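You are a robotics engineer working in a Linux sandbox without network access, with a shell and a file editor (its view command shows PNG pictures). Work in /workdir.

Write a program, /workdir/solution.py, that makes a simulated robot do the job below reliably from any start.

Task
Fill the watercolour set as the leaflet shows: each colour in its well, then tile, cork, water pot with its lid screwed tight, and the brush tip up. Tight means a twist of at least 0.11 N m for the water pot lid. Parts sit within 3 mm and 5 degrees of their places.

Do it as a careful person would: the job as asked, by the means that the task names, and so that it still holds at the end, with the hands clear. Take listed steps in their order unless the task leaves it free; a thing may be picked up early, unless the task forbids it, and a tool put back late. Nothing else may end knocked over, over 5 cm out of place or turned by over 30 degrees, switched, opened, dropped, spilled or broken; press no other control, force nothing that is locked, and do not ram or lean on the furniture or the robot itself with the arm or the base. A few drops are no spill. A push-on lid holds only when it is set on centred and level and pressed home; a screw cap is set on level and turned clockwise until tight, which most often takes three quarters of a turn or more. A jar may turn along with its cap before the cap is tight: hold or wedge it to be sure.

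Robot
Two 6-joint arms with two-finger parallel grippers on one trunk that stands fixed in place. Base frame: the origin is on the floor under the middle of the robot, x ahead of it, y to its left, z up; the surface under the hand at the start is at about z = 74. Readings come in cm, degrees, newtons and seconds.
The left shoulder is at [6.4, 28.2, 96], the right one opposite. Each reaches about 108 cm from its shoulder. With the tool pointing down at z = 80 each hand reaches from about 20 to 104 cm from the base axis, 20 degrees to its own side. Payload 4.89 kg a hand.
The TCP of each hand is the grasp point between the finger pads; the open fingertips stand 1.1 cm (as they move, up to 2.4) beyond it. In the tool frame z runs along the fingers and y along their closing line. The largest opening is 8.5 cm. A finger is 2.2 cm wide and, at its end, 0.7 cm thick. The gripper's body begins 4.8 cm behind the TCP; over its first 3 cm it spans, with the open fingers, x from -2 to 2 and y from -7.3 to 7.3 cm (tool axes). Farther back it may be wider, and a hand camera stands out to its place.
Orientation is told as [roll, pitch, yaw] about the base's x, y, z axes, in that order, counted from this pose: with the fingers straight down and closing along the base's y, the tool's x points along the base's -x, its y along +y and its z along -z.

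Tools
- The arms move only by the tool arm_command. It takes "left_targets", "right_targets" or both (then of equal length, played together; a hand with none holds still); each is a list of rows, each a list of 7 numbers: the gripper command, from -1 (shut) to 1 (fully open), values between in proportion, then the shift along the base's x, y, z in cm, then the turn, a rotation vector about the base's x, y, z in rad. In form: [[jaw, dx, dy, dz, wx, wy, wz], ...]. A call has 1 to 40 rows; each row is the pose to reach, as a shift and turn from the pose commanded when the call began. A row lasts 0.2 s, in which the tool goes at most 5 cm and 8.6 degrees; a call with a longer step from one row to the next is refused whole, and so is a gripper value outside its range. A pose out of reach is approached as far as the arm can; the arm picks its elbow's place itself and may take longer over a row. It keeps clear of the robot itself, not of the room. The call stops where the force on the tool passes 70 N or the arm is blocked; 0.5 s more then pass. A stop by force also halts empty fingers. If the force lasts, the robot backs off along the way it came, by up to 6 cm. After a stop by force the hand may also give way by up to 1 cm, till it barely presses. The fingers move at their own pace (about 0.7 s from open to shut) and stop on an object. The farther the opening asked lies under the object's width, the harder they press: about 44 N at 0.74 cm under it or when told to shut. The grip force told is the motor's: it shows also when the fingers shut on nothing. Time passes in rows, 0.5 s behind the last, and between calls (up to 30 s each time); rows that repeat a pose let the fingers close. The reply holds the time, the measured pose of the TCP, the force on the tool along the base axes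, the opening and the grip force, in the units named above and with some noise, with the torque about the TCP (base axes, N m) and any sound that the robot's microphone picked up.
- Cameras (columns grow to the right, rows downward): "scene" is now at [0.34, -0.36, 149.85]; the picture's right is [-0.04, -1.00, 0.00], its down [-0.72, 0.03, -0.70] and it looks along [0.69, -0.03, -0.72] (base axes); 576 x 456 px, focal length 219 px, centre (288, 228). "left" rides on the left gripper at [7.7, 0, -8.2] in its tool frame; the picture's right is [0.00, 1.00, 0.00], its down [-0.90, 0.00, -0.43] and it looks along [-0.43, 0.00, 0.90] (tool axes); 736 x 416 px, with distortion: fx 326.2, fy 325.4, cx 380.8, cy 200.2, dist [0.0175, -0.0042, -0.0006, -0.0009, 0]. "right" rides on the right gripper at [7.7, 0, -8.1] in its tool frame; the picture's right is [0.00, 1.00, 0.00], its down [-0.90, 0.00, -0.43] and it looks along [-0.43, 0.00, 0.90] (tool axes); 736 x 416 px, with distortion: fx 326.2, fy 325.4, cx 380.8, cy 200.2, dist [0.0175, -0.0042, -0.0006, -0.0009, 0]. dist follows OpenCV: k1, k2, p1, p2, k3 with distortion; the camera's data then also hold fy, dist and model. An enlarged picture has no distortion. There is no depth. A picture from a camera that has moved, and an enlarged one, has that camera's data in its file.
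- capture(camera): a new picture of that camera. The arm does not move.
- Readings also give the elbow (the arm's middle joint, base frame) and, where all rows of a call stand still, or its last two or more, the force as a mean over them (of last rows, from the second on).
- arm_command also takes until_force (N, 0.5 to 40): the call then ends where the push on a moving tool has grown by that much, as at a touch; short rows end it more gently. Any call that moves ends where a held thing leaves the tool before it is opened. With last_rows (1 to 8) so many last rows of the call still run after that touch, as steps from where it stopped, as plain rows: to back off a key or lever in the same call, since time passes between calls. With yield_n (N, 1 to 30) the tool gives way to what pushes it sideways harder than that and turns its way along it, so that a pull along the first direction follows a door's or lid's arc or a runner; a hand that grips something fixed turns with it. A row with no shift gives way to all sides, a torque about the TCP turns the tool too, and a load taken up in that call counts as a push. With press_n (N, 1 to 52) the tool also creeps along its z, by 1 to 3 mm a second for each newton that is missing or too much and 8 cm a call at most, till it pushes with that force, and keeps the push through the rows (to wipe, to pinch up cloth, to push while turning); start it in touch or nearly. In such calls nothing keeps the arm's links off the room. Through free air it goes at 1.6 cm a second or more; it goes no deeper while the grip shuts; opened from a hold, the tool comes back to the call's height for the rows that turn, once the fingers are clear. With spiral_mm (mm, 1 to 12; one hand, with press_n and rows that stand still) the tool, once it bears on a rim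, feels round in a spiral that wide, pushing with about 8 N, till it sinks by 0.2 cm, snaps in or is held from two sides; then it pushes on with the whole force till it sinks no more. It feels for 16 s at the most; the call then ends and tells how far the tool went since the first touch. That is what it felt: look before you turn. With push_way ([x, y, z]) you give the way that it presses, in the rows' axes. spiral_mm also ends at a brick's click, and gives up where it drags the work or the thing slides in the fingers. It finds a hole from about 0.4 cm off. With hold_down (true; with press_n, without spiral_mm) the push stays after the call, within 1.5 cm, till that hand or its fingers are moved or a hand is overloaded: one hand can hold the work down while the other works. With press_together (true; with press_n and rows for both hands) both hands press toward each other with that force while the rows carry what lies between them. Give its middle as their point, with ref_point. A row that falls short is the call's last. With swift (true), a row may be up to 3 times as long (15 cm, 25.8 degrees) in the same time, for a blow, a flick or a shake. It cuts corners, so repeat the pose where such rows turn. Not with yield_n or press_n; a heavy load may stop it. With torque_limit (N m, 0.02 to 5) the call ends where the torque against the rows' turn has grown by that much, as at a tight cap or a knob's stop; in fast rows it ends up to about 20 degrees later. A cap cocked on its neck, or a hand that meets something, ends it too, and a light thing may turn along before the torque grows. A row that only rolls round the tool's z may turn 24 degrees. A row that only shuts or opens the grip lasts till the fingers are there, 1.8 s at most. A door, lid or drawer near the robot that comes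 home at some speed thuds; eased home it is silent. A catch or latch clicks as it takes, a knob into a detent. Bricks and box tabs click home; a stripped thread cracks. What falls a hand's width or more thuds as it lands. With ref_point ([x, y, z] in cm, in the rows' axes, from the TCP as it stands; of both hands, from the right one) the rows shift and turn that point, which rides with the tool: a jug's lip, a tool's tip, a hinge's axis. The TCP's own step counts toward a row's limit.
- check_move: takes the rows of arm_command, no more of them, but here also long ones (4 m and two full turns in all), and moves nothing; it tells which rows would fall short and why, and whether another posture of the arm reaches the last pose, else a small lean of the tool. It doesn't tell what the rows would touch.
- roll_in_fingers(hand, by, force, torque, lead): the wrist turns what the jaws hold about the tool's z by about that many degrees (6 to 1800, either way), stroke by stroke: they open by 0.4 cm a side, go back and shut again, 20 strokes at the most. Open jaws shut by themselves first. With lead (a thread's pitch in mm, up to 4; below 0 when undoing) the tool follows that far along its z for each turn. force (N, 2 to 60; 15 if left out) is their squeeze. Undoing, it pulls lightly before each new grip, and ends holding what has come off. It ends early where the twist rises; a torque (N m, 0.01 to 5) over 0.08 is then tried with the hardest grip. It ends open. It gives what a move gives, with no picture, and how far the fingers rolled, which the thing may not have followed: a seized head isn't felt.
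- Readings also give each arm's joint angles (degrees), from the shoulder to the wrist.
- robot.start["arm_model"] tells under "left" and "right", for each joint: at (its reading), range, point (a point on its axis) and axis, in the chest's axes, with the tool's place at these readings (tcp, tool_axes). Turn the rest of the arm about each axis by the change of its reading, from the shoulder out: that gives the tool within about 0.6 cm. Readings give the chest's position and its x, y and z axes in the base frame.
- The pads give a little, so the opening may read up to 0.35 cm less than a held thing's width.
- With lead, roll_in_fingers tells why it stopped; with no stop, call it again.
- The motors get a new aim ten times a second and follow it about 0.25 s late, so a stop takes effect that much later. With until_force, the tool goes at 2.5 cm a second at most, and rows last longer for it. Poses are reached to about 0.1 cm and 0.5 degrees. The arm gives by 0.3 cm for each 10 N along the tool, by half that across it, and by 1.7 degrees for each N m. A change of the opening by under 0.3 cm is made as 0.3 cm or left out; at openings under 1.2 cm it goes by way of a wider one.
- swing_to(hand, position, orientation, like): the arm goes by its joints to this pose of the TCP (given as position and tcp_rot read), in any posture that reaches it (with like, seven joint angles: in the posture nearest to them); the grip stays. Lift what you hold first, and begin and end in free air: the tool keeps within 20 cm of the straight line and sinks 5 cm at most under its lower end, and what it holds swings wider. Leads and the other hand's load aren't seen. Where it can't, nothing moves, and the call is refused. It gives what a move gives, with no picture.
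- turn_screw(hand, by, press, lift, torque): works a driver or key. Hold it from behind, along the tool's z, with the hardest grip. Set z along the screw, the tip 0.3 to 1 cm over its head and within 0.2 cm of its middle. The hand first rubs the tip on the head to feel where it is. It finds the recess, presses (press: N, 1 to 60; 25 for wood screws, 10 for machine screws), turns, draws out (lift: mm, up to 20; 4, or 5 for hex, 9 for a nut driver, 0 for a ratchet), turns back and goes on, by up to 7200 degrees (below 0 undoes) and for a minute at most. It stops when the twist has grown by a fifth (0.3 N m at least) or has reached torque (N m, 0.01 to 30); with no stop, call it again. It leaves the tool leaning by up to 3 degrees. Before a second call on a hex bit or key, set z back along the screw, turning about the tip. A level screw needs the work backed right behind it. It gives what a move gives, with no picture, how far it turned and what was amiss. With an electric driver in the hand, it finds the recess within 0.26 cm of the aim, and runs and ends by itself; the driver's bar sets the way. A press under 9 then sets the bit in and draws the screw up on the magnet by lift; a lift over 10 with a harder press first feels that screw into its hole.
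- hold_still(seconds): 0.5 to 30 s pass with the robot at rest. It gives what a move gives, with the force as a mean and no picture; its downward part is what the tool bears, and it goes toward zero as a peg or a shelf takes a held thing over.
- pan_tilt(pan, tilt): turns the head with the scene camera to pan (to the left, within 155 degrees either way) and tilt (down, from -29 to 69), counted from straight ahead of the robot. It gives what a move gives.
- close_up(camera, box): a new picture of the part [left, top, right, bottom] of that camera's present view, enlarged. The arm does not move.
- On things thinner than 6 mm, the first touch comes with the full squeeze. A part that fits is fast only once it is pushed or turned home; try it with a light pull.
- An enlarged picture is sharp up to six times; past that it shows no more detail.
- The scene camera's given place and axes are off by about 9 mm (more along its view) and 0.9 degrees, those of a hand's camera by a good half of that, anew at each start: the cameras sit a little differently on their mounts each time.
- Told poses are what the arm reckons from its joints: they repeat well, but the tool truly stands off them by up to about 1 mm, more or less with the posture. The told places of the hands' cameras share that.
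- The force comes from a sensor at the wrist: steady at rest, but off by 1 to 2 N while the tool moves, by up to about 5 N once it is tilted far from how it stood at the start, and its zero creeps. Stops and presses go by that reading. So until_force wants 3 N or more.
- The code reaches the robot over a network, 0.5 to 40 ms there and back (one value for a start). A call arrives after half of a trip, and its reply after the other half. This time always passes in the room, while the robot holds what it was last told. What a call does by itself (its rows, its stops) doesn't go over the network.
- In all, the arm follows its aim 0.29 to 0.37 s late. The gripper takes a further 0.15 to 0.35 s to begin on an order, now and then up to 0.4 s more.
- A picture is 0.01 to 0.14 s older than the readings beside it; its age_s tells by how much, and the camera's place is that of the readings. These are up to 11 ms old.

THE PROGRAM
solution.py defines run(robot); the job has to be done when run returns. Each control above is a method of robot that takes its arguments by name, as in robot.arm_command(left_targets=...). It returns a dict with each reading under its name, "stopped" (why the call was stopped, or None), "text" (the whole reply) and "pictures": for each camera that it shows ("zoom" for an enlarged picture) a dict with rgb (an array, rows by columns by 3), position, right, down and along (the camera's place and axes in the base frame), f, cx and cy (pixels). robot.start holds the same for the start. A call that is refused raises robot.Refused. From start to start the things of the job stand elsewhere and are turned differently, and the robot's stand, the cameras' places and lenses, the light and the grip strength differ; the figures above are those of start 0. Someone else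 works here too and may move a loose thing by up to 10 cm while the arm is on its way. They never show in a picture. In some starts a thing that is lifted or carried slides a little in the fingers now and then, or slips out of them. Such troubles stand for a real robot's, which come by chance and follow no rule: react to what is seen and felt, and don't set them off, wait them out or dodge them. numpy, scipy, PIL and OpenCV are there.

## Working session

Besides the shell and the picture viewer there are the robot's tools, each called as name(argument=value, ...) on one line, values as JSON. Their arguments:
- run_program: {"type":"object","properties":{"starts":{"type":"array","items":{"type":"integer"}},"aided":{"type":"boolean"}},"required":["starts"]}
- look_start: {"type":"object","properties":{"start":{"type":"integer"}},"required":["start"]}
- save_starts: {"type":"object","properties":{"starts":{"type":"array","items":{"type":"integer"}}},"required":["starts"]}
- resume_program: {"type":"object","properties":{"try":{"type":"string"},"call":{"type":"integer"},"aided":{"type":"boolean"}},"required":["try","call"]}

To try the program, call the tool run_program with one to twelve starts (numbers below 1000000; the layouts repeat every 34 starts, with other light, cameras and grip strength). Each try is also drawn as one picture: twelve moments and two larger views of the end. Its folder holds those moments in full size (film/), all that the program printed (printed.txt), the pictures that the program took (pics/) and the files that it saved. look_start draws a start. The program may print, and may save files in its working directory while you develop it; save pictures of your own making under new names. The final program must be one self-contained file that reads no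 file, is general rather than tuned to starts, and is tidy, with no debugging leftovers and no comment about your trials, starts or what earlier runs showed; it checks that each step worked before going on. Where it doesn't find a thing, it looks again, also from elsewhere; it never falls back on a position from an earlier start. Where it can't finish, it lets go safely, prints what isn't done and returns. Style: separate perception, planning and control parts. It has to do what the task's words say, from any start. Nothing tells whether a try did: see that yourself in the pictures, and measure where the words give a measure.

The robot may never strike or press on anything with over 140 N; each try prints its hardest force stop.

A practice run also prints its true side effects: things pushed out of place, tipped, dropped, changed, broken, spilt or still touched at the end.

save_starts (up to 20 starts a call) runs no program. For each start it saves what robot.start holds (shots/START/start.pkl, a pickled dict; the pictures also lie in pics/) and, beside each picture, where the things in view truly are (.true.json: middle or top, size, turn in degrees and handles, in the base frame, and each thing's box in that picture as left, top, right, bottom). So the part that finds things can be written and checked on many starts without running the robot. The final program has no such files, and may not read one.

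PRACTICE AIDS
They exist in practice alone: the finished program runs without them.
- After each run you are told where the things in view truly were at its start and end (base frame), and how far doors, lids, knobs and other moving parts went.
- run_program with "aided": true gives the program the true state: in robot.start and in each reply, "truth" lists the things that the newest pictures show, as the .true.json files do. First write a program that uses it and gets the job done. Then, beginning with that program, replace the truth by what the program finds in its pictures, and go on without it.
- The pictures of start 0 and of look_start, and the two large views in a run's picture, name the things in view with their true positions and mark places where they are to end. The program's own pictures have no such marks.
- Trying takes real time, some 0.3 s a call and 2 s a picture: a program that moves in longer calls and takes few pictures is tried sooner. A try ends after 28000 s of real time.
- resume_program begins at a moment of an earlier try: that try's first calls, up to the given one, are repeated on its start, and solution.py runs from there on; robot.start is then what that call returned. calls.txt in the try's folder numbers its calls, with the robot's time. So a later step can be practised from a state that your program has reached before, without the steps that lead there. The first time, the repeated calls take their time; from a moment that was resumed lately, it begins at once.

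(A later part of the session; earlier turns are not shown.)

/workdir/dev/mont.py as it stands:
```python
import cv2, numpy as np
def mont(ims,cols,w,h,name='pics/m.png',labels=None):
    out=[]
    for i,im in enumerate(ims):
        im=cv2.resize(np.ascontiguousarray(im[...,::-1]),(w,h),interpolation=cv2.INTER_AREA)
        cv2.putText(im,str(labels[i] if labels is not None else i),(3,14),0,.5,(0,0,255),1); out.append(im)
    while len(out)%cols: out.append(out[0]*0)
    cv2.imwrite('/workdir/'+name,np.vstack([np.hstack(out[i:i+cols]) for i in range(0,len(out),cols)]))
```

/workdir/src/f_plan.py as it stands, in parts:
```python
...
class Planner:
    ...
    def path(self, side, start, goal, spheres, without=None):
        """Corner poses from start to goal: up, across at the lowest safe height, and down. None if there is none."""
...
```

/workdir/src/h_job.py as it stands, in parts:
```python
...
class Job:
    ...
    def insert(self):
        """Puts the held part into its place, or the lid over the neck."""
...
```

View /workdir/pics/m.png

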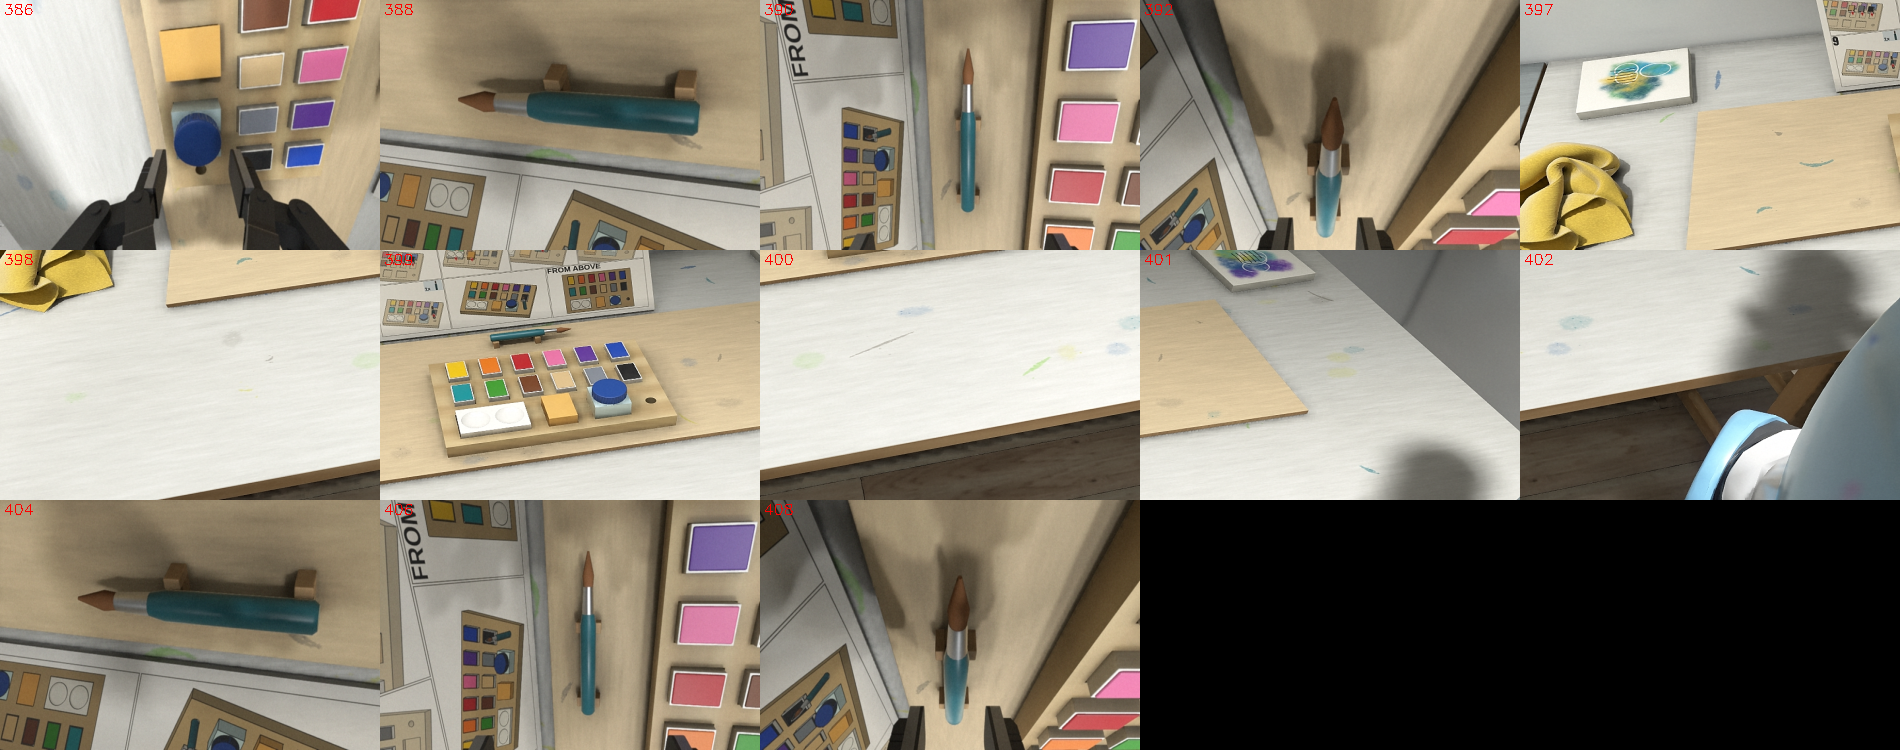

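```bash
cd /workdir && cat src/d3_world.py src/e_kin.py; sed -n 150,250p src/c_shapes.py
```

```text
# --------------------------------------------------------------------------------------
# What is known about the workplace
# --------------------------------------------------------------------------------------

class Thing:
    """A part: its shape and pose, the name of its place once it sits there, and what has been learnt of it."""

    def __init__(self, shape, pose, support):
        self.shape, self.pose, self.support = shape, pose, support
        self.seated_as = None
        self.paint_notes, self.paint_hint = [], np.full(len(PAINTS), 8.0)
        self.doubts, self.inspected = 0, False

    def boxes(self):
        return [box.moved(self.pose) for box in self.shape.boxes]

    def upright(self):
        return self.pose[2, 2] > 0.75

    def note_paint(self, view, close):
        """Notes how badly each paint explains a picture. Paint seen from the side says little; a sure note that
        gainsays the earlier ones replaces them."""
        colour = paint_of(view, self.pose) if self.shape is PAN else None
        if colour is None:
            return
        if not self.upright():
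            self.paint_notes, self.paint_hint = [], np.minimum(paint_misfits(colour, 0.35), 12)
            return
        weight, gain_spread = (1.0, 0.07) if close else (0.6, 0.12)
        misfits = weight * np.minimum(paint_misfits(colour, gain_spread), 25)
        earlier = self.paint_misfits()
        if close and (earlier + misfits).min() > earlier.min() + misfits.min() + 10:
            self.paint_notes = []
        self.paint_notes.append(misfits)

    def paint_misfits(self):
        """The likeliest paint's mean misfit, and for the others what all notes together hold against them."""
        if not self.paint_notes:
            return self.paint_hint
        total = np.sum(self.paint_notes, axis=0)
        return total - total.min() * (1 - 1 / len(self.paint_notes))

    def misfit(self, name):
        """How badly the named paint explains what was seen."""
        return self.paint_misfits()[list(PAINTS).index(name)] if name in PAINTS else 0.0

    def distrust(self):
        """How likely it is that a mere pattern of edges was taken for a part."""
        toppled = self.shape is not BRUSH and not self.upright()
        return 5 * self.doubts + 30 * max(0, 0.9 - self.support) + 3 * toppled

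    def certain(self):
        least = 0.68 if self.upright() or self.shape is BRUSH else 0.8
        return self.inspected or (self.support > least and not self.doubts)


class Workplace:
    """The board with the furniture around it, the holder and the parts; also the sightings and grips that failed."""

    def __init__(self, board, holder):
        self.board, self.holder = board, holder
        self.things, self.unnamed, self.clutter = [], [], []
        self.refuted, self.shunned = [], []

    @property
    def table_height(self):
        return self.board[2, 3] - BOARD_SIZE[2]

    def leaflet(self):
        """The leaflet leans back behind the board's far edge."""
        foot = self.board @ pose_of((17.1, 0, -0.35), turn(Y, 30))
        return Box.between((0, -21, -1), (6, 21, 30)).moved(foot)

    def furniture(self):
        drop = -BOARD_SIZE[2]
        table, wall = Box.between((-60, -90, drop - 20), (60, 90, drop)), Box.between((33, -90, drop), (60, 90, 90))
        brush_rest = [Box.between((10.7, y - 0.42, 0), (12.9, y + 0.42, 1.1)) for y in (-1.5, 4.6)]
        fixed = [box.moved(self.board) for box in [table, wall, BOARD.body] + brush_rest]
        return fixed + [self.leaflet()] + self.clutter

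    def obstacles(self, without=None):
        boxes = [box for thing in self.things if thing is not without for box in thing.boxes()]
        return self.furniture() + [HOLDER.body.moved(self.holder)] + boxes

    def ground(self, point):
        """The height of the surface under a point, or None where no part can lie."""
        x, y, _ = carry(inverse(self.board), point)
        if not (-42 < x < 27 and abs(y) < 58) or (x > 17.5 and abs(y) < 21):
            return None
        tops = [thing.pose[2, 3] + thing.shape.height for thing in self.things
                if thing.seated_as and thing.shape is not BRUSH
                and np.all(np.abs(carry(inverse(thing.pose), point)[:2]) < thing.shape.body.half[:2] + 0.9)]
        if tops:
            return max(tops)
        for slab, pose in ((HOLDER, self.holder), (BOARD, self.board)):
            if np.all(np.abs(carry(inverse(pose), point)[:2]) < slab.body.half[:2]):
                return pose[2, 3]
        return self.table_height

    def screens_around(self, thing):
        """Boxes of what stands near a thing and may hide it."""
        middle = middle_of(thing.shape, thing.pose)
        near = [other for other in self.things
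                if other is not thing and 1.5 < np.linalg.norm(middle_of(other.shape, other.pose) - middle) < 14]
        return [box.grown(0.1) for other in near for box in other.boxes()] + [HOLDER.body.moved(self.holder)]

    def seated(self, name):
        return next((thing for thing in self.things if thing.seated_as == name), None)

    def wanted(self, shape):
        """The names of the parts of a shape that aren't in their places yet."""
        return [name for name in STEPS if SHAPES[name] is shape and not self.seated(name)]

    def naming(self):
        """The loose thing that is likeliest to be each wanted part. The paints are shared out all at once."""
        found = {}
        for shape in KINDS:
            names = self.wanted(shape)
            things = [thing for thing in self.things if thing.shape is shape and not thing.seated_as]
            costs = np.reshape([thing.misfit(name) + thing.distrust() for thing in things for name in names],
                               (len(things), len(names)))
            found.update((names[column], things[row]) for row, column in zip(*linear_sum_assignment(costs)))
        return found

    def missing(self, names):
        """Those of the named parts that haven't been seen anywhere beyond much doubt."""
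        naming = self.naming()
        return [name for name in names if not self.seated(name) and not (name in naming and naming[name].certain())]

    def rival(self, name):
        """A pan not yet inspected that is taken for a paint which the named pan might show as well; or None."""
        naming = self.naming()
        thing = naming[name]
        if name not in PAINTS or not thing.upright():
            return None
        return next((other for paint, other in naming.items() if paint in PAINTS and not other.inspected
                     and thing.misfit(paint) < thing.misfit(name) + 12), None)

    def add(self, things):
        """Takes in newly seen things. No more are named than the set has parts; the others are kept in reserve."""
        known = self.things + self.unnamed
        for thing in things:
            thing.doubts = sum(other.shape is thing.shape and overlap(thing, other) for other in self.refuted)
            same = [other for other in known
                    if other.shape is thing.shape and not other.seated_as and overlap(thing, other)]
            if all(thing.distrust() < other.distrust() - 1.5 and not other.inspected for other in same):
                known = [other for other in known if other not in same] + [thing]
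        self.things = known
        likeliest = list(self.naming().values())
        self.things = [thing for thing in known if thing.seated_as or thing in likeliest]
        self.unnamed = [thing for thing in known if thing not in self.things]

    def refute(self, thing):
        """Forgets a thing that a close look didn't bear out, and remembers where that was."""
        self.things.remove(thing)
        self.refuted.append(thing)
        self.add([])

    def support_of(self, thing, view):
        """How well a picture bears out that a thing is where it was; 1 if it doesn't show that spot."""
        fit = fit_pose(thing.shape, thing.pose, [view], 0.3, leeway(0.15, 1.5, rise=0.08), self.screens_around(thing))
        return fit.support if fit.supports else 1.0

    def is_seated(self, shape, pose):
        """Whether a shape at a pose is one of the parts that are in their places already."""
        return any(np.linalg.norm(middle_of(shape, thing.pose) - middle_of(shape, pose)) < 0.8
                   for thing in self.things if thing.seated_as and thing.shape is shape)

    def seat(self, name):
        """The pose in which a part is to end."""
        if name == "lid":
            foot = self.seated("pot").pose if self.seated("pot") else self.seat("pot")
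            return pose_of(carry(foot, Z * POT.size[2]), self.holder[:3, :3])
        return self.holder @ pose_of(np.r_[PLACES[name], -depth_of(name)])

    def sits(self, thing, name):
        seat = self.seat(name)
        distance, angle = gap_between(nearest_likeness(thing.shape, thing.pose, seat), seat)
        return distance < 0.25 and angle < 4.0

    def filled_holder(self):
        back = inverse(self.holder)
        return HOLDER.bearing([(thing.shape, back @ thing.pose) for thing in self.things if thing.seated_as])

    def move_holder(self, pose):
        level = levelled(pose)
        for thing in self.things:
            if thing.seated_as:
                thing.pose = level @ inverse(self.holder) @ thing.pose
        self.holder = level


def depth_of(name):
    """How far a part goes down into its place, or the lid over the neck."""
    return {"brush": HOLE_DEPTH, "lid": POT.height - POT.size[2]}.get(name, WELL_DEPTH)

# --------------------------------------------------------------------------------------
# Planning
# --------------------------------------------------------------------------------------

MAX_OPENING = 8.52
RELEASE = 0.7           # how much wider than a part the jaws open to let go of it in its place
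SQUEEZE = 0.9           # how much narrower than a part they are told to shut
STAND_OFF = 3.5         # the length of the straight way along the tool to and from a part
GIVE = 0.15             # how much of the planned clearance a real grip may use up
LID_GRIP_HEIGHT = 0.3   # the fingertips over the lid's lower edge
LID_STROKE = 150        # degrees that the wrist turns to either side while screwing
LID_PRESS = 4.0         # newtons on the lid while it turns
DEAD_END = 100.0        # the cost of a stop from which a part can't go straight into its place


class Linkage:
    """Closed-form kinematics of one arm in its elbow-up posture, from the robot's arm model."""

    def __init__(self, start, side):
        model = start["arm_model"][side]
        points = np.array(model["point"]) + start["chest position"]
        axes = np.array(model["axis"])
        tcp = np.array(model["tcp"]) + start["chest position"]
        self.outward = 1.0 if side == "left" else -1.0
        self.base = points[0]
        across = axes[1]

        def in_plane(vector):
            return np.linalg.norm(vector - across * (vector @ across))

        self.upper = in_plane(points[3] - points[1])
        self.fore = in_plane(points[4] - points[3])
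        self.wrist_link = abs((points[6] - points[5]) @ axes[5])
        self.hand_link = abs((tcp - points[5]) @ axes[6])
        self.offset = abs((tcp - self.base) @ across)
        self.spin_limit = model["range"][6][1]

    def wrist_frame(self, position, approach):
        """Wrist centre, the arm plane's inward normal and the last but one joint axis."""
        centre = position - self.hand_link * approach
        way = centre[:2] - self.base[:2]
        sine = self.offset / max(np.linalg.norm(way), self.offset)
        azimuth = np.arctan2(way[1], way[0]) + self.outward * np.arcsin(sine)
        right = np.array([np.sin(azimuth), -np.cos(azimuth), 0.0])
        return centre, self.outward * right, unit(np.cross(right, approach))

    def spin(self, pose):
        """The last joint's angle at a tool pose."""
        _, _, axis = self.wrist_frame(pose[:3, 3], pose[:3, 2])
        return np.degrees(np.arctan2(pose[:3, 1] @ axis, -pose[:3, 0] @ axis))

    def with_spin(self, position, approach, spin):
        _, _, axis = self.wrist_frame(position, approach)
        x_axis = turn(approach, spin) @ -axis
        return pose_of(position, np.column_stack([x_axis, np.cross(approach, x_axis), approach]))

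    def slack(self, pose, spare=15):
        """How much farther (cm) the arm could stretch or fold at a tool pose; below 0 if it can't get there."""
        centre, inward, axis = self.wrist_frame(pose[:3, 3], pose[:3, 2])
        span = np.linalg.norm(centre - self.wrist_link * axis - self.offset * inward - self.base)
        if abs(self.spin(pose)) > self.spin_limit - spare or abs(pose[:3, 2] @ inward) > 0.9:
            return -10.0
        return min(self.upper + self.fore - span, span - 20.0)

    def wrist_spheres(self, pose):
        """Spheres (x, y, z, radius) that cover the wrist's housings and the forearm's end."""
        centre, inward, axis = self.wrist_frame(pose[:3, 3], pose[:3, 2])
        bend = centre - self.wrist_link * axis
        points = [centre, centre - 3 * pose[:3, 2], bend, bend - 3 * axis, bend - self.offset * inward]
        return np.column_stack([points, np.full(len(points), 6.0)])

    def between(self, start, end, share):
        """A pose on the way from start to end, along which the last joint stays inside its range."""
        position, approach = (start[:3, column] + share * (end - start)[:3, column] for column in (3, 2))
        return self.with_spin(position, unit(approach), self.spin(start) + share * (self.spin(end) - self.spin(start)))

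    def steps(self, start, end, stride, degrees=8.0):
        """Poses from start (left out) to end, no farther apart than a stride and some degrees."""
        count = max(1, int(abs(self.spin(end) - self.spin(start)) / degrees))
        while True:
            poses = [self.between(start, end, (index + 1) / count) for index in range(count)]
            longest = np.max([gap_between(*pair) for pair in zip([start] + poses, poses)], axis=0)
            excess = (longest / (stride, degrees)).max()
            if excess <= 1:
                return poses
            count = max(count + 1, int(count * excess))
        rises = np.diff(self.profile, axis=0)
        self.normals = np.vstack([(0, -1), unit(rises * (1, -1)), (0, 1)])

    def edges(self, eye):
        shown = []
        for index, ring in enumerate(self.rings):
            sight = unit(eye - ring.points)
            outward = (sight * np.cross(ring.tangents, Z)).sum(axis=1)
            below, above = self.normals[index:index + 2] @ np.array([outward, sight[:, 2]])
            shown.append(ring.only((np.maximum(below, above) > 0.12) & ((below * above < 0) | (index in self.seams))))
        azimuth, away = np.arctan2(eye[1], eye[0]), np.hypot(eye[0], eye[1])
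        for (z0, r0), (z1, r1) in zip(self.profile, self.profile[1:]):
            cosine = (r0 + (r1 - r0) * (eye[2] - z0) / (z1 - z0)) / max(away, 1e-6)
            if abs(cosine) < 0.8:
                for angle in azimuth + np.array([-1, 1]) * np.arccos(cosine):
                    out = np.array([np.cos(angle), np.sin(angle), 0.0])
                    shown.append(Edges.line(r0 * out + z0 * Z, r1 * out + z1 * Z, 0.25))
        return Edges.join(shown)


class Pot(Block):
    """A square block with a round, open neck."""

    folds = 4

    def __init__(self, size, bevel, height, neck_radius, mouth_radius):
        super().__init__(size, bevel)
        self.neck = Round([(size[2], neck_radius), (height, neck_radius)], seams=[1])
        self.mouth = Edges.circle(Z * height, mouth_radius, 0.25, outside=1)
        self.boxes = [self.body] + self.neck.boxes
        self.height = height
        self.faces = [self.faces[1], Face(Z * height, Z, X, (2 * mouth_radius,) * 2, oval=True)]

    def edges(self, eye):
        body = super().edges(eye).past(eye, self.neck.boxes)
        neck = self.neck.edges(eye)
        neck = neck.only(neck.points[:, 2] > self.size[2] + 0.05).past(eye, [self.body.grown(-0.05)])
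        return Edges.join([body, neck] + ([self.mouth] if unit(eye - Z * self.height)[2] > 0.2 else []))


class Slab:
    """A flat thing with its origin in the middle of its top, marks on it, and parts that ride on it."""

    def __init__(self, size, marks=(), riders=()):
        self.size = size
        self.body = Box(pose_of(-Z * size[2] / 2), np.array(size) / 2)
        self.marks, self.riders = list(marks), list(riders)
        self.own = Edges.join([Edges.rectangle(np.zeros(3), size, 0.7)] + self.marks)

    def bearing(self, riders):
        return Slab(self.size, self.marks, riders)

    def edges(self, eye):
        parts = [shape.edges(carry(inverse(pose), eye)).moved(pose) for shape, pose in self.riders]
        owners = np.array([owner for owner, part in enumerate(parts) for _ in part.points])
        covers = [(owner, box.moved(pose)) for owner, (shape, pose) in enumerate(self.riders) for box in shape.boxes]
        riding = Edges.join(parts)
        keep = riding.points[:, 2] > 0.5
        for owner, box in covers:
            keep &= (owners == owner) | ~box.hides(eye, riding.points)
        return Edges.join([self.own.past(eye, [box.grown(0.25) for _, box in covers]), riding.only(keep)])


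PAN = Pan((4.0, 2.6, 1.4), 0.1, cake=(3.72, 2.32, 0.14))
TILE = Block((5.0, 8.6, 1.6), 0.1)
CORK = Block((5.0, 3.6, 2.2), 0.18)
POT = Pot((4.6, 4.6, 3.0), 0.14, height=4.1, neck_radius=1.8, mouth_radius=1.54)
LID = Round([(0.05, 2.14), (1.38, 2.14)], seams=[0, 1])
BRUSH = Round([(0, 0.48), (0.15, 0.635), (6.96, 0.635), (7.65, 0.49), (9.45, 0.4), (10.17, 0.45), (11.75, 0.06)],
              seams=[0, 3, 4])
KINDS = (PAN, TILE, CORK, POT, LID, BRUSH)
SHAPES = {**dict.fromkeys(PAINTS, PAN), "tile": TILE, "cork": CORK, "pot": POT, "lid": LID, "brush": BRUSH}

BOARD = Slab(BOARD_SIZE)
HOLDER = Slab(HOLDER_SIZE,
              [Edges.circle(np.r_[place, 0], 0.69, 0.15, outside=1) if name == "brush" else
               Edges.rectangle(np.r_[place, 0], SHAPES[name].size[:2] + 0.16, 0.4, outside=1)
               for name, place in PLACES.items()])


def likenesses(shape, pose):
    """All poses in which the shape looks and fits the same."""
    return [pose @ pose_of(rotation=turn(Z, 360 * fold / shape.folds)) for fold in range(shape.folds)]


def nearest_likeness(shape, pose, other):
    """The likeness of a pose that is turned least from another pose."""
    if isinstance(shape, Round):
        return pose_of(pose[:3, 3], align(other[:3, 2], pose[:3, 2]) @ other[:3, :3])
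    return min(likenesses(shape, pose), key=lambda like: gap_between(like, other)[1])


def middle_of(shape, pose):
    return carry(pose, shape.body.pose[:3, 3])


def sag_of(shape, rotation):
    """How far a shape's lowest point lies under its middle."""
    if isinstance(shape, Round):
        return abs(rotation[2, 2]) * shape.body.half[2] + np.hypot(*rotation[2, :2]) * shape.body.half[0]
    return np.abs(rotation[2]) @ shape.body.half
```

```bash
cd /workdir && python3 - <<'E'
import sys,cv2
sys.path.insert(0,'dev')
from mont import mont
import glob
fs=sorted(glob.glob('runs/025_start1030/pics/*.png'),key=lambda f:int(f.split('/')[-1].split('_')[0]))
sel=[f for f in fs if int(f.split('/')[-1].split('_')[0]) in (419,424,427,429,431,433,439,444,446)]
ims=[cv2.imread(f)[...,::-1] for f in sel]
mont(ims,3,620,380,labels=[f.split('/')[-1][:3] for f in sel])
E
cat dev/replay.py dev/t19.py dev/lib2.py
```

```text
"""load(run): a fake robot that replays a logged try. python dev/replay.py runs/NNN replays with the present src."""
import sys,glob,pickle,cv2,numpy as np
sys.path.insert(0,'/workdir/dev')
from mont import *
def source(ns,d='src'):
    for f in sorted(glob.glob(f'/workdir/{d}/*.py'))+['/workdir/dev/harness.py']: exec(compile(open(f).read(),f,'exec'),ns)
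class End(BaseException): pass
class Fake:
    class Refused(Exception): pass
    def __init__(s,run,until=10**9):
        run=glob.glob(f'/workdir/runs/{int(run):03d}_*')[0] if str(run).isdigit() else run
        s.log=pickle.load(open(run+'/log.pkl','rb')); s.until=until
        files=sorted((f for f in glob.glob(run+'/pics/*.png') if not f.split('/')[-1].startswith('000')),key=lambda f:int(f.split('/')[-1].split('_')[0]))
        n=sum(len(c[2]['pictures']) for c in s.log['calls'] if isinstance(c[2],dict)); files=files[len(files)-n:] if len(files)>n else files
        s.files={}
        for i,(name,kw,r) in enumerate(s.log['calls']):
            for c in (r['pictures'] if isinstance(r,dict) else ()): s.files[i,c]=files.pop(0) if files else None
        s.start=s.log['start']; s.n=0
        for c,p in s.start['pictures'].items(): p['rgb']=cv2.imread(f'{run}/pics/000_{c}.png')[...,::-1].copy()
    def reply(s,i):
        r=dict(s.log['calls'][i][2]); r['pictures']={c:dict(p,rgb=cv2.imread(s.files[i,c])[...,::-1].copy()) for c,p in r['pictures'].items()}
        return r
    def image(s,n):
        "picture of call number n (1-based)"
        return list(s.reply(n-1)['pictures'].values())[0]['rgb']
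    def __getattr__(s,name):
        def call(**kw):
            if s.n>=min(s.until,len(s.log['calls'])): raise End('end')
            if s.log['calls'][s.n][0]=='hold_still' and name!='hold_still': s.n+=1
            nm,k,r=s.log['calls'][s.n]
            if nm!=name: raise End(f'diverged at {s.n+1}: {name} for {nm}')
            s.n+=1
            if isinstance(r,str): raise s.Refused(r)
            return s.reply(s.n-1)
        return call
if __name__=='__main__':
    ns={'ECHO':True}; source(ns)
    try: ns['_run'](ns['_Recorder'](Fake(sys.argv[1],int(sys.argv[2]) if len(sys.argv)>2 else 10**9)))
    except End as e: print(e)
import sys; sys.path.insert(0,'/workdir/dev')
from replay import *
run,until=sys.argv[1],int(sys.argv[2])
old={'ECHO':False}; exec(compile(open(f'/workdir/runs/{run}/solution.py').read(),'old','exec'),old)
J=[]; oi=old['Job'].__init__
def init(s,r): oi(s,r); J.append(s)
old['Job'].__init__=init
F=Fake(f'/workdir/runs/{run}',until)
try: old.get('experiment',old['_run'])(old['_Recorder'](F))
except End as e: print(e)
j=J[0]; K=old['_KIND']
pickle.dump(dict(start={k:v for k,v in F.start.items()},board=j.place.board,holder=j.place.holder,clutter=[(b.pose,b.half) for b in j.place.clutter],
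  things=[(K[id(t.shape)],t.pose,t.seated_as) for t in j.place.things],load=j.load and (j.load.side,j.load.name,j.load.in_hand,j.load.width,j.place.things.index(j.load.thing))),open(f'/workdir/dev/state_{run}_{until}.pkl','wb'))
import sys; sys.path.insert(0,'/workdir/dev')
from replay import *
ns={'ECHO':False}; source(ns)
globals().update({k:v for k,v in ns.items() if k not in('print','run','__name__')})
fmt=ns['_fmt']
def mkview(d):
    v=View.__new__(View); v.__dict__.update(d); v.image=d['image'].astype(np.float32)/255; v.blurs={}; v.screens=[Box(*b) for b in d['screens']]; return v
def draw(v,shape,pose,screens=(),k=3,half=(110,110)):
    im=cv2.resize((255*np.clip(v.image*1.3,0,1)).astype(np.uint8),None,fx=k,fy=k,interpolation=cv2.INTER_CUBIC)
    pts=v.project(v.edges_of(shape,pose,screens).points)
    for p in pts: cv2.circle(im,(int((p[0]+.5)*k),int((p[1]+.5)*k)),1,(0,255,0),-1)
    c=(pts.max(0)+pts.min(0))/2 if len(pts) else v.size/2
    return cv2.getRectSubPix(im,(2*half[0]*k,2*half[1]*k),(float(c[0]*k),float(c[1]*k)))
def state(run,until):
    "planner, load from dev/t19.py's dump"
    S=pickle.load(open(f'/workdir/dev/state_{run}_{until}.pkl','rb'))
    K=dict(pan=PAN,tile=TILE,cork=CORK,pot=POT,lid=LID,brush=BRUSH)
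    class R: start=S['start']
    rig=Rig(R); p=Workplace(S['board'],S['holder']); p.clutter=[Box(*b) for b in S['clutter']]
    for k,pose,s in S['things']:
        t=Thing(K[k],pose,1); t.seated_as=s; p.things.append(t)
    l=S['load']; l=l and Load(l[0],p.things[l[4]],l[1],l[2],l[3],l[3])
    return Planner(rig.linkages,rig.cameras,p),l
```

View /workdir/pics/m.png

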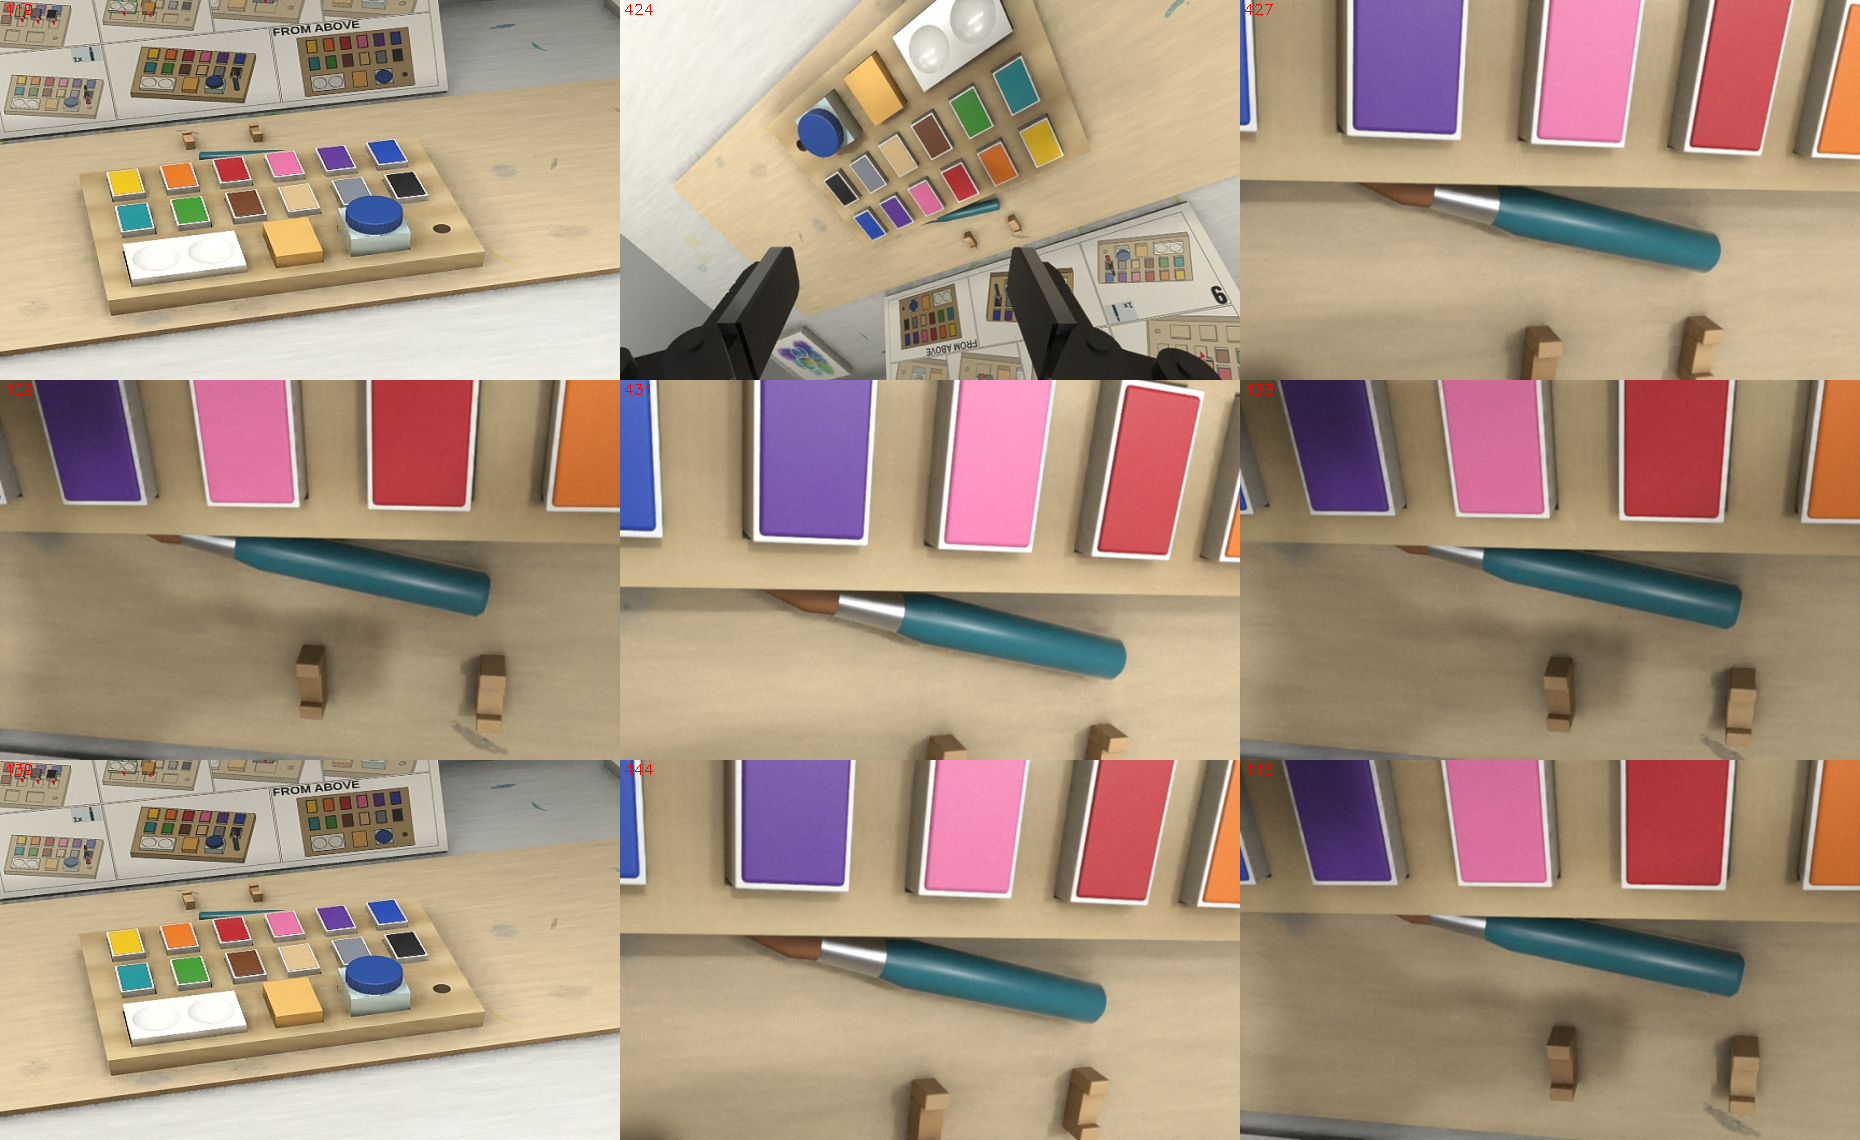

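```bash
cd /workdir; cat dev/mc.py; echo ----; cat src/g_rig.py; echo ----; cat dev/x4.py; echo ---; cat dev/harness.py dev/build.py dev/ed.py; nproc
```

```text
from lib2 import *
import json,time
rng=np.random.default_rng(int(sys.argv[1])); R=float(sys.argv[2])
def rest(place,shape,xy,yaw,side=False):
    "resting pose at xy, tilted if it straddles the board's edge"
    rot=turn(Z,yaw)@(turn(X,90) if side else np.eye(3))
    loc=carry(inverse(place.board),np.r_[xy,0]); ex=np.abs(loc[:2])-BOARD.body.half[:2]; ax=ex.argmax(); out=place.board[:3,ax]*np.sign(loc[ax])
    half=np.abs(out@rot)@shape.body.half
    if ex[ax]<0: z=place.board[2,3]+sag_of(shape,rot)
    elif ex[ax]>half or side: z=place.table_height+sag_of(shape,rot)
    else:
        rot=turn(np.cross(Z,out),np.degrees(np.arctan2(.9,half+ex[ax]*0+ (half-ex[ax])*0 if 0 else half+ex[ax])))@rot; z=place.table_height+sag_of(shape,rot)
    return pose_of(np.r_[xy,z]-rot@shape.body.pose[:3,3],rot)
def layout(k):
    st=pickle.load(open(f'/workdir/shots/{k}/start.pkl','rb')); T={}
    for c in ('scene','left','right'):
        for t in json.load(open(f'/workdir/shots/{k}/pics/000_{c}.true.json'))['things']: T[t['name']]=t
    h=T['pan holder']; holder=pose_of((*h['centre'][:2],77.1),turn(Z,h['yaw']+90))
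    bh=(h['yaw']+90+90)%180-90
    board=pose_of(holder[:3,3]+turn(Z,bh)@(3.5,0,-2.2),turn(Z,bh)); place=Workplace(board,holder); names={}
    for n,t in T.items():
        key=n.split()[0] if 'paint pan' in n else 'tile' if 'tile' in n else 'cork' if 'cork' in n else 'pot' if n.endswith('pot') else None
        if key in SHAPES:
            sh=SHAPES[key]; yaw=t['yaw']+(90 if abs(t['size'][0]-sh.size[0])>.2 else 0)
            names[key]=Thing(sh,rest(place,sh,t['centre'][:2],yaw,t['tilt']>80),1)
    names['brush']=Thing(BRUSH,board@pose_of((11.8,5.07,1.6),align(Z,-Y)),1)
    place.things=list(names.values())
    link={s:Linkage(st,s) for s in SIDES}; cams={}
    return place,Planner(link,cams,place),names
def free(place,th):
    o=Obstacles([b for b in place.obstacles(th)[1:] if b.corners()[:,2].max()>75.1]); return o.clearance(load_spheres(th.shape,th.pose))>.1 and place.ground(th.pose[:3,3]) is not None and place.ground(th.pose[:3,3])<76
if __name__=='__main__':
  bad=tot=rel=sk=0
  for k in range(int(sys.argv[3]),34,int(sys.argv[4])):
    place,pl,names=layout(k); t0=time.time(); msg=[]
    if 'pot' in names:
        th=Thing(LID,names['pot'].pose,1); place.things.append(th); names['lid']=th
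        while True:
            th.pose=rest(place,LID,carry(place.board,(rng.uniform(-24,15),rng.uniform(-42,42),0))[:2],0)
            if free(place,th): break
    for name in STEPS:
        th=names.get(name)
        if th is None: msg.append(name+'?'); continue
        if R:
            old=th.pose
            for _ in range(50):
                a=rng.uniform(0,360); xy=middle_of(th.shape,old)[:2]+(turn(Z,a)@X)[:2]*rng.uniform(.5*R,R)
                th.pose=rest(place,th.shape,xy,rng.uniform(0,360)) if th.shape is not BRUSH else pose_of(np.r_[xy,place.board[2,3]+.64],turn(Z,rng.uniform(0,360))@align(Z,Y))@pose_of(-Z*5.9)
                if free(place,th): break
            else: th.pose=old
        tot+=1; p0=th.pose
        for hop in range(4):
            tr=pl.transfer(th,name,None)
            if tr is None or tr.up is None: break
            sk+=bool(tr.grip.skew.any()); th.pose=pl.stop_for(th,name,tr.side,tr.grip.pose,tr.grip.width,[tr.up])[1]
        rel+=hop>0
        if tr is None or tr.up is not None:
            bad+=1; m=middle_of(th.shape,p0); near=min(np.linalg.norm(middle_of(o.shape,o.pose)-m) for o in place.things if o is not th)
            msg.append(f"FAIL {name} hop{hop} {fmt(Thing(th.shape,p0,1))} hold{HOLDER.body.moved(place.holder).distance(m):.1f} leaf{place.leaflet().distance(m):.1f} near{near:.1f}")
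        th.pose=place.seat(name); th.seated_as=name
    if any('FAIL' in m for m in msg) or time.time()-t0>25: print(k,round(time.time()-t0),[m for m in msg if 'FAIL' in m],flush=True)
  print('bad',bad,'of',tot,'relays',rel,'skewed',sk)
----

# --------------------------------------------------------------------------------------
# Control: the robot's arms and cameras
# --------------------------------------------------------------------------------------

SIDES = ("right", "left")


class Setback(Exception):
    """A step didn't work as planned; the robot has to look again."""


class Rig:
    """The robot: its latest readings, its calibrated cameras and its moves."""

    def __init__(self, robot):
        self.robot, self.readings = robot, robot.start
        pictures = robot.start["pictures"]
        self.lenses = dict(pictures)
        self.linkages = {side: Linkage(robot.start, side) for side in SIDES}
        self.cameras = {side: inverse(self.tool(side)) @ told_pose(pictures[side]) for side in SIDES}
        self.mounts = {camera: np.eye(4) for camera in pictures}
        self.openings = {side: MAX_OPENING for side in SIDES}
        self.held_width = dict.fromkeys(SIDES)
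        self.aims = {side: self.tool(side) for side in SIDES}

    def tool(self, side):
        rotation = Rotation.from_euler("xyz", self.readings[side + "_tcp_rot"], degrees=True).as_matrix()
        return pose_of(self.readings[side + "_position"], rotation @ TOOL_DOWN)

    def opening(self, side):
        return self.readings[side + "_grip_width"]

    def call(self, control, **arguments):
        """Runs a control that gives readings, and tells why it stopped early, if it did."""
        try:
            self.readings = getattr(self.robot, control)(**arguments)
        except self.robot.Refused as refusal:
            raise Setback(f"the robot refused {control}: {refusal}") from refusal
        return self.readings["stopped"]

    def twist(self, side):
        """The torque with which the work resists a clockwise turn."""
        return self.readings[side + "_moment"][2]

    def follow(self, side, poses, **options):
        """Moves the tool through poses, a row for each; tells why it stopped early, if it did.

        Rows count from the pose last commanded, which isn't told: `aims` follows it, drawn toward the readings.
        """
        jaw = 2 * self.openings[side] / MAX_OPENING - 1
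        while poses:
            origin, count = self.aims[side], 1
            while count < min(len(poses), 40) and gap_between(origin, poses[count])[1] < 160:
                count += 1
            rows = [[jaw] + step_between(origin, pose).tolist() for pose in poses[:count]]
            stopped = self.call("arm_command", **{side + "_targets": rows}, **options)
            self.aims[side], poses = poses[count - 1], poses[count:]
            if stopped or "press_n" in options:
                self.aims[side] = self.tool(side)
                return stopped
        error = step_between(self.aims[side], self.tool(side))
        self.aims[side] = nudged(self.aims[side], error * (0.3 if np.linalg.norm(error[:3]) < 0.12 else 1.0))
        return None

    def move(self, side, corners, opening=None, stride=4.5, settle=2, **options):
        """Moves the tool through corner poses, in rows no longer than a stride."""
        if opening is not None:
            self.openings[side] = float(np.clip(opening, 0, MAX_OPENING))
        poses, last = [], self.aims[side]
        for corner in corners:
            if max(gap_between(last, corner)) > 1e-3:
                poses += poses[-1:] + self.linkages[side].steps(last, corner, stride)
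                last = corner
        return self.follow(side, poses + [last] * settle, **options)

    def lift(self, side, height):
        return self.move(side, [shifted(self.aims[side], height * Z)], stride=0.75)

    def draw_back(self, side, length):
        return self.move(side, [self.aims[side] @ pose_of(-Z * length)], stride=1.2)

    def set_jaws(self, side, opening):
        self.move(side, [], opening, settle=3)

    def screens(self):
        """Boxes around the fingers of both hands."""
        boxes = []
        for side in SIDES:
            width = self.held_width[side]
            screens = finger_screens(self.opening(side), 0.15) if width is None else finger_screens(width, -0.06)
            boxes += [box.moved(self.tool(side)) for box in screens]
        return boxes

    def view(self, picture, camera):
        return View(picture, camera, self.mounts[camera], self.screens())

    def tool_in(self, view):
        """The tool's pose at the moment of a hand camera's picture."""
        return view.told @ inverse(self.cameras[view.camera])

    def look(self, camera):
        picture = self.robot.capture(camera=camera)["pictures"][camera]
        self.lenses[camera] = picture
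        return self.view(picture, camera)

    def frame_of(self, camera, points):
        """The box, in a camera's plain picture, around some points."""
        lens = self.lenses[camera]
        pose = told_pose(lens) if camera == "scene" else self.tool(camera) @ self.cameras[camera]
        local = carry(inverse(pose @ self.mounts[camera]), points)
        pixels = lens["f"] * local[:, :2] / np.maximum(local[:, 2:], 1.0) + (lens["cx"], lens["cy"])
        return pixels.min(axis=0), pixels.max(axis=0)

    def enlarged(self, camera, centre, zoom):
        size = np.array(self.lenses[camera]["rgb"].shape[1::-1])
        half = np.floor(size / zoom / 2)
        centre = np.round(np.clip(centre, half, size - half))
        box = [int(value) for value in np.r_[centre - half, centre + half]]
        return self.robot.close_up(camera=camera, box=box)["pictures"]["zoom"]

    def look_at(self, camera, box, most=4.0):
        """An enlarged picture that shows a whole box."""
        low, high = self.frame_of(camera, box.corners())
        zoom = np.clip((self.lenses[camera]["rgb"].shape[1::-1] / (high - low)).min(), 1.1, most)
        return self.view(self.enlarged(camera, (low + high) / 2, zoom), camera)

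    def panorama(self, corners, focal):
        """One sharp picture of an area, pieced together from enlarged pictures of the head camera."""
        self.look("scene")
        lens = self.lenses["scene"]
        size = np.array(lens["rgb"].shape[1::-1])
        zoom = min(6.0, focal / lens["f"])
        low, high = (np.clip(corner, 0, size) for corner in self.frame_of("scene", corners))
        piece = size / zoom
        counts = np.maximum(np.ceil((high - low) / (piece - 4)), 1).astype(int)
        centres = map(np.linspace, low + piece / 2 - 1, high - piece / 2 + 1, counts)
        width, height = ((high - low) * zoom).astype(int).tolist()
        whole = dict(lens, f=lens["f"] * zoom, cx=(lens["cx"] - low[0]) * zoom, cy=(lens["cy"] - low[1]) * zoom,
                     rgb=np.zeros((height, width, 3), np.uint8))
        for centre in itertools.product(*centres):
            paste(self.enlarged("scene", np.array(centre), zoom), whole)
        return self.view(whole, "scene")

    def face(self, point):
        """Turns the head toward a point."""
        way = point - told_pose(self.lenses["scene"])[:3, 3]
        pan, tilt = np.degrees([np.arctan2(way[1], way[0]), np.arctan2(-way[2], np.hypot(*way[:2]))])
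        self.call("pan_tilt", pan=float(pan), tilt=float(tilt))
----

# stress test: let go of each part once, somewhere on its way
MAX_CALLS = 1500
def experiment(robot):
    rng = np.random.default_rng(int(abs(robot.start["left_position"][0]) * 100))
    dropped, state = {}, {}
    plain_call, plain_travel = Rig.call, Job.travel
    def travel(self, side, goal, opening=None):
        load = self.load
        state["drop"] = bool(load) and dropped.get(load.name, 0) < 1 and gap_between(self.rig.tool(side), goal)[0] > 8
        if state["drop"]:
            dropped[load.name] = dropped.get(load.name, 0) + 1
            state["load"] = load
        plain_travel(self, side, goal, opening)
    def call(self, control, **arguments):
        if control == "arm_command" and state.get("drop"):
            state["drop"] = False
            key = state["load"].side + "_targets"
            rows = arguments[key]
            away = np.array([np.hypot(row[1] - rows[-1][1], row[2] - rows[-1][2]) for row in rows])
            moving = [i for i in range(len(rows)) if np.hypot(*rows[i][1:3]) > 1 and away[i] > 0.5] or [len(rows) // 2]
            k = max(0, moving[int(len(moving) * rng.random() ** 0.6)] - 3)
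            note("PRINT", "DROP", state["load"].name, k, len(rows))
            for row in rows[k:]:
                row[0] = 2 * min(state["load"].width + 1.0, MAX_OPENING) / MAX_OPENING - 1
        return plain_call(self, control, **arguments)
    Rig.call, Job.travel = call, travel
    _run(robot)
---

# ---- development harness (not part of the final program) ----
import pickle, time, traceback
_LOG = dict(calls=[], notes=[])
_OUT = []
Rig.force = lambda self, side: np.array(self.readings[side + '_contact_force'])
_KIND = {id(v): k for k, v in dict(pan=PAN, tile=TILE, cork=CORK, pot=POT, lid=LID, brush=BRUSH).items()}
def _fmt(a):
    if isinstance(a, Thing):
        m = middle_of(a.shape, a.pose)
        return f"{_KIND[id(a.shape)]}({m[0]:.2f},{m[1]:.2f},{m[2]:.2f} h{heading(a.pose):.0f} t{angle_between(a.pose[:3,2],Z):.0f})"
    if isinstance(a, np.ndarray):
        if a.shape == (4, 4):
            return f"<{a[0,3]:.1f},{a[1,3]:.1f},{a[2,3]:.1f} h{heading(a):.0f} z{a[:3,2].round(2).tolist()}>"
        if a.shape == (6,):
            return "[" + " ".join(f"{x*10:.1f}" for x in a[:3]) + "mm " + " ".join(f"{x:.1f}" for x in np.degrees(a[3:])) + "d]"
        return "[" + " ".join(f"{x:.2f}" for x in a.ravel()) + "]"
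    if isinstance(a, (list, tuple)):
        return "[" + " ".join(_fmt(x) for x in a) + "]"
    if isinstance(a, (float, np.floating)):
        return f"{a:.2f}"
    return str(a)
def note(*args):
    line = f"{len(_LOG['calls'])}: " + " ".join(_fmt(a) for a in args)
    _OUT.append(line)
    if globals().get("ECHO"): _print(line)
_print = print
def print(*args):
    note("PRINT", *args); _print(*args)
class _Recorder:
    def __init__(self, robot):
        self._r = robot; self.Refused = robot.Refused; self.start = robot.start
        _LOG['start'] = self._strip(robot.start)
    def _strip(self, reply):
        out = {k: v for k, v in reply.items() if k != 'pictures'}
        out['pictures'] = {c: {k: v for k, v in p.items() if k != 'rgb'} for c, p in reply.get('pictures', {}).items()}
        return out
    def __getattr__(self, name):
        def call(**kw):
            if len(_LOG['calls']) > globals().get('MAX_CALLS', 750): raise RuntimeError('dev abort')
            try:
                reply = getattr(self._r, name)(**kw)
            except self._r.Refused as e:
                _LOG['calls'].append((name, kw, str(e))); note("REFUSED", name, e); raise
            _LOG['calls'].append((name, kw, self._strip(reply)))
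            extra = [l for l in reply['text'].split('\n') if not any(l.startswith(p) for p in ('clock', 'left_', 'right_', 'chest', 'head', 'left joints', 'right joints'))]
            if name not in ('capture', 'close_up') and extra: note("  text", name, " | ".join(extra))
            return reply
        return call
_run = run
def run(robot):
    t = time.time()
    try:
        (globals().get("experiment") or _run)(_Recorder(robot))
    except Exception:
        note(traceback.format_exc()); _print(traceback.format_exc()[-600:])
    finally:
        _print("real", round(time.time() - t), "cpu", round(time.process_time()))
        pickle.dump(_LOG, open("log.pkl", "wb")); open("notes.txt", "w").write("\n".join(_OUT) + "\n")
import sys,glob,re
src=''.join(open(f).read()+('\n' if not f.endswith('h_job.py') else '') for f in sorted(glob.glob('/workdir/src/*.py')))
if 'final' in sys.argv:
    src=re.sub(r'^ *note\(.*\)\n','',src,flags=re.M)
else:
    src+=''.join(open(f).read() for f in sys.argv[1:])+open('/workdir/dev/harness.py').read()
open('/workdir/solution.py','w').write(src)
def sub(p,a,b,n=1):
    p='/workdir/src/'+p+'.py'; s=open(p).read(); assert a in s,(p,a); open(p,'w').write(s.replace(a,b) if n==0 else s.replace(a,b,n))
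def between(p,a,b,new):
    p='/workdir/src/'+p+'.py'; s=open(p).read(); i=s.index(a); j=s.index(b,i) if b else len(s); open(p,'w').write(s[:i]+new+s[j:])
2
```

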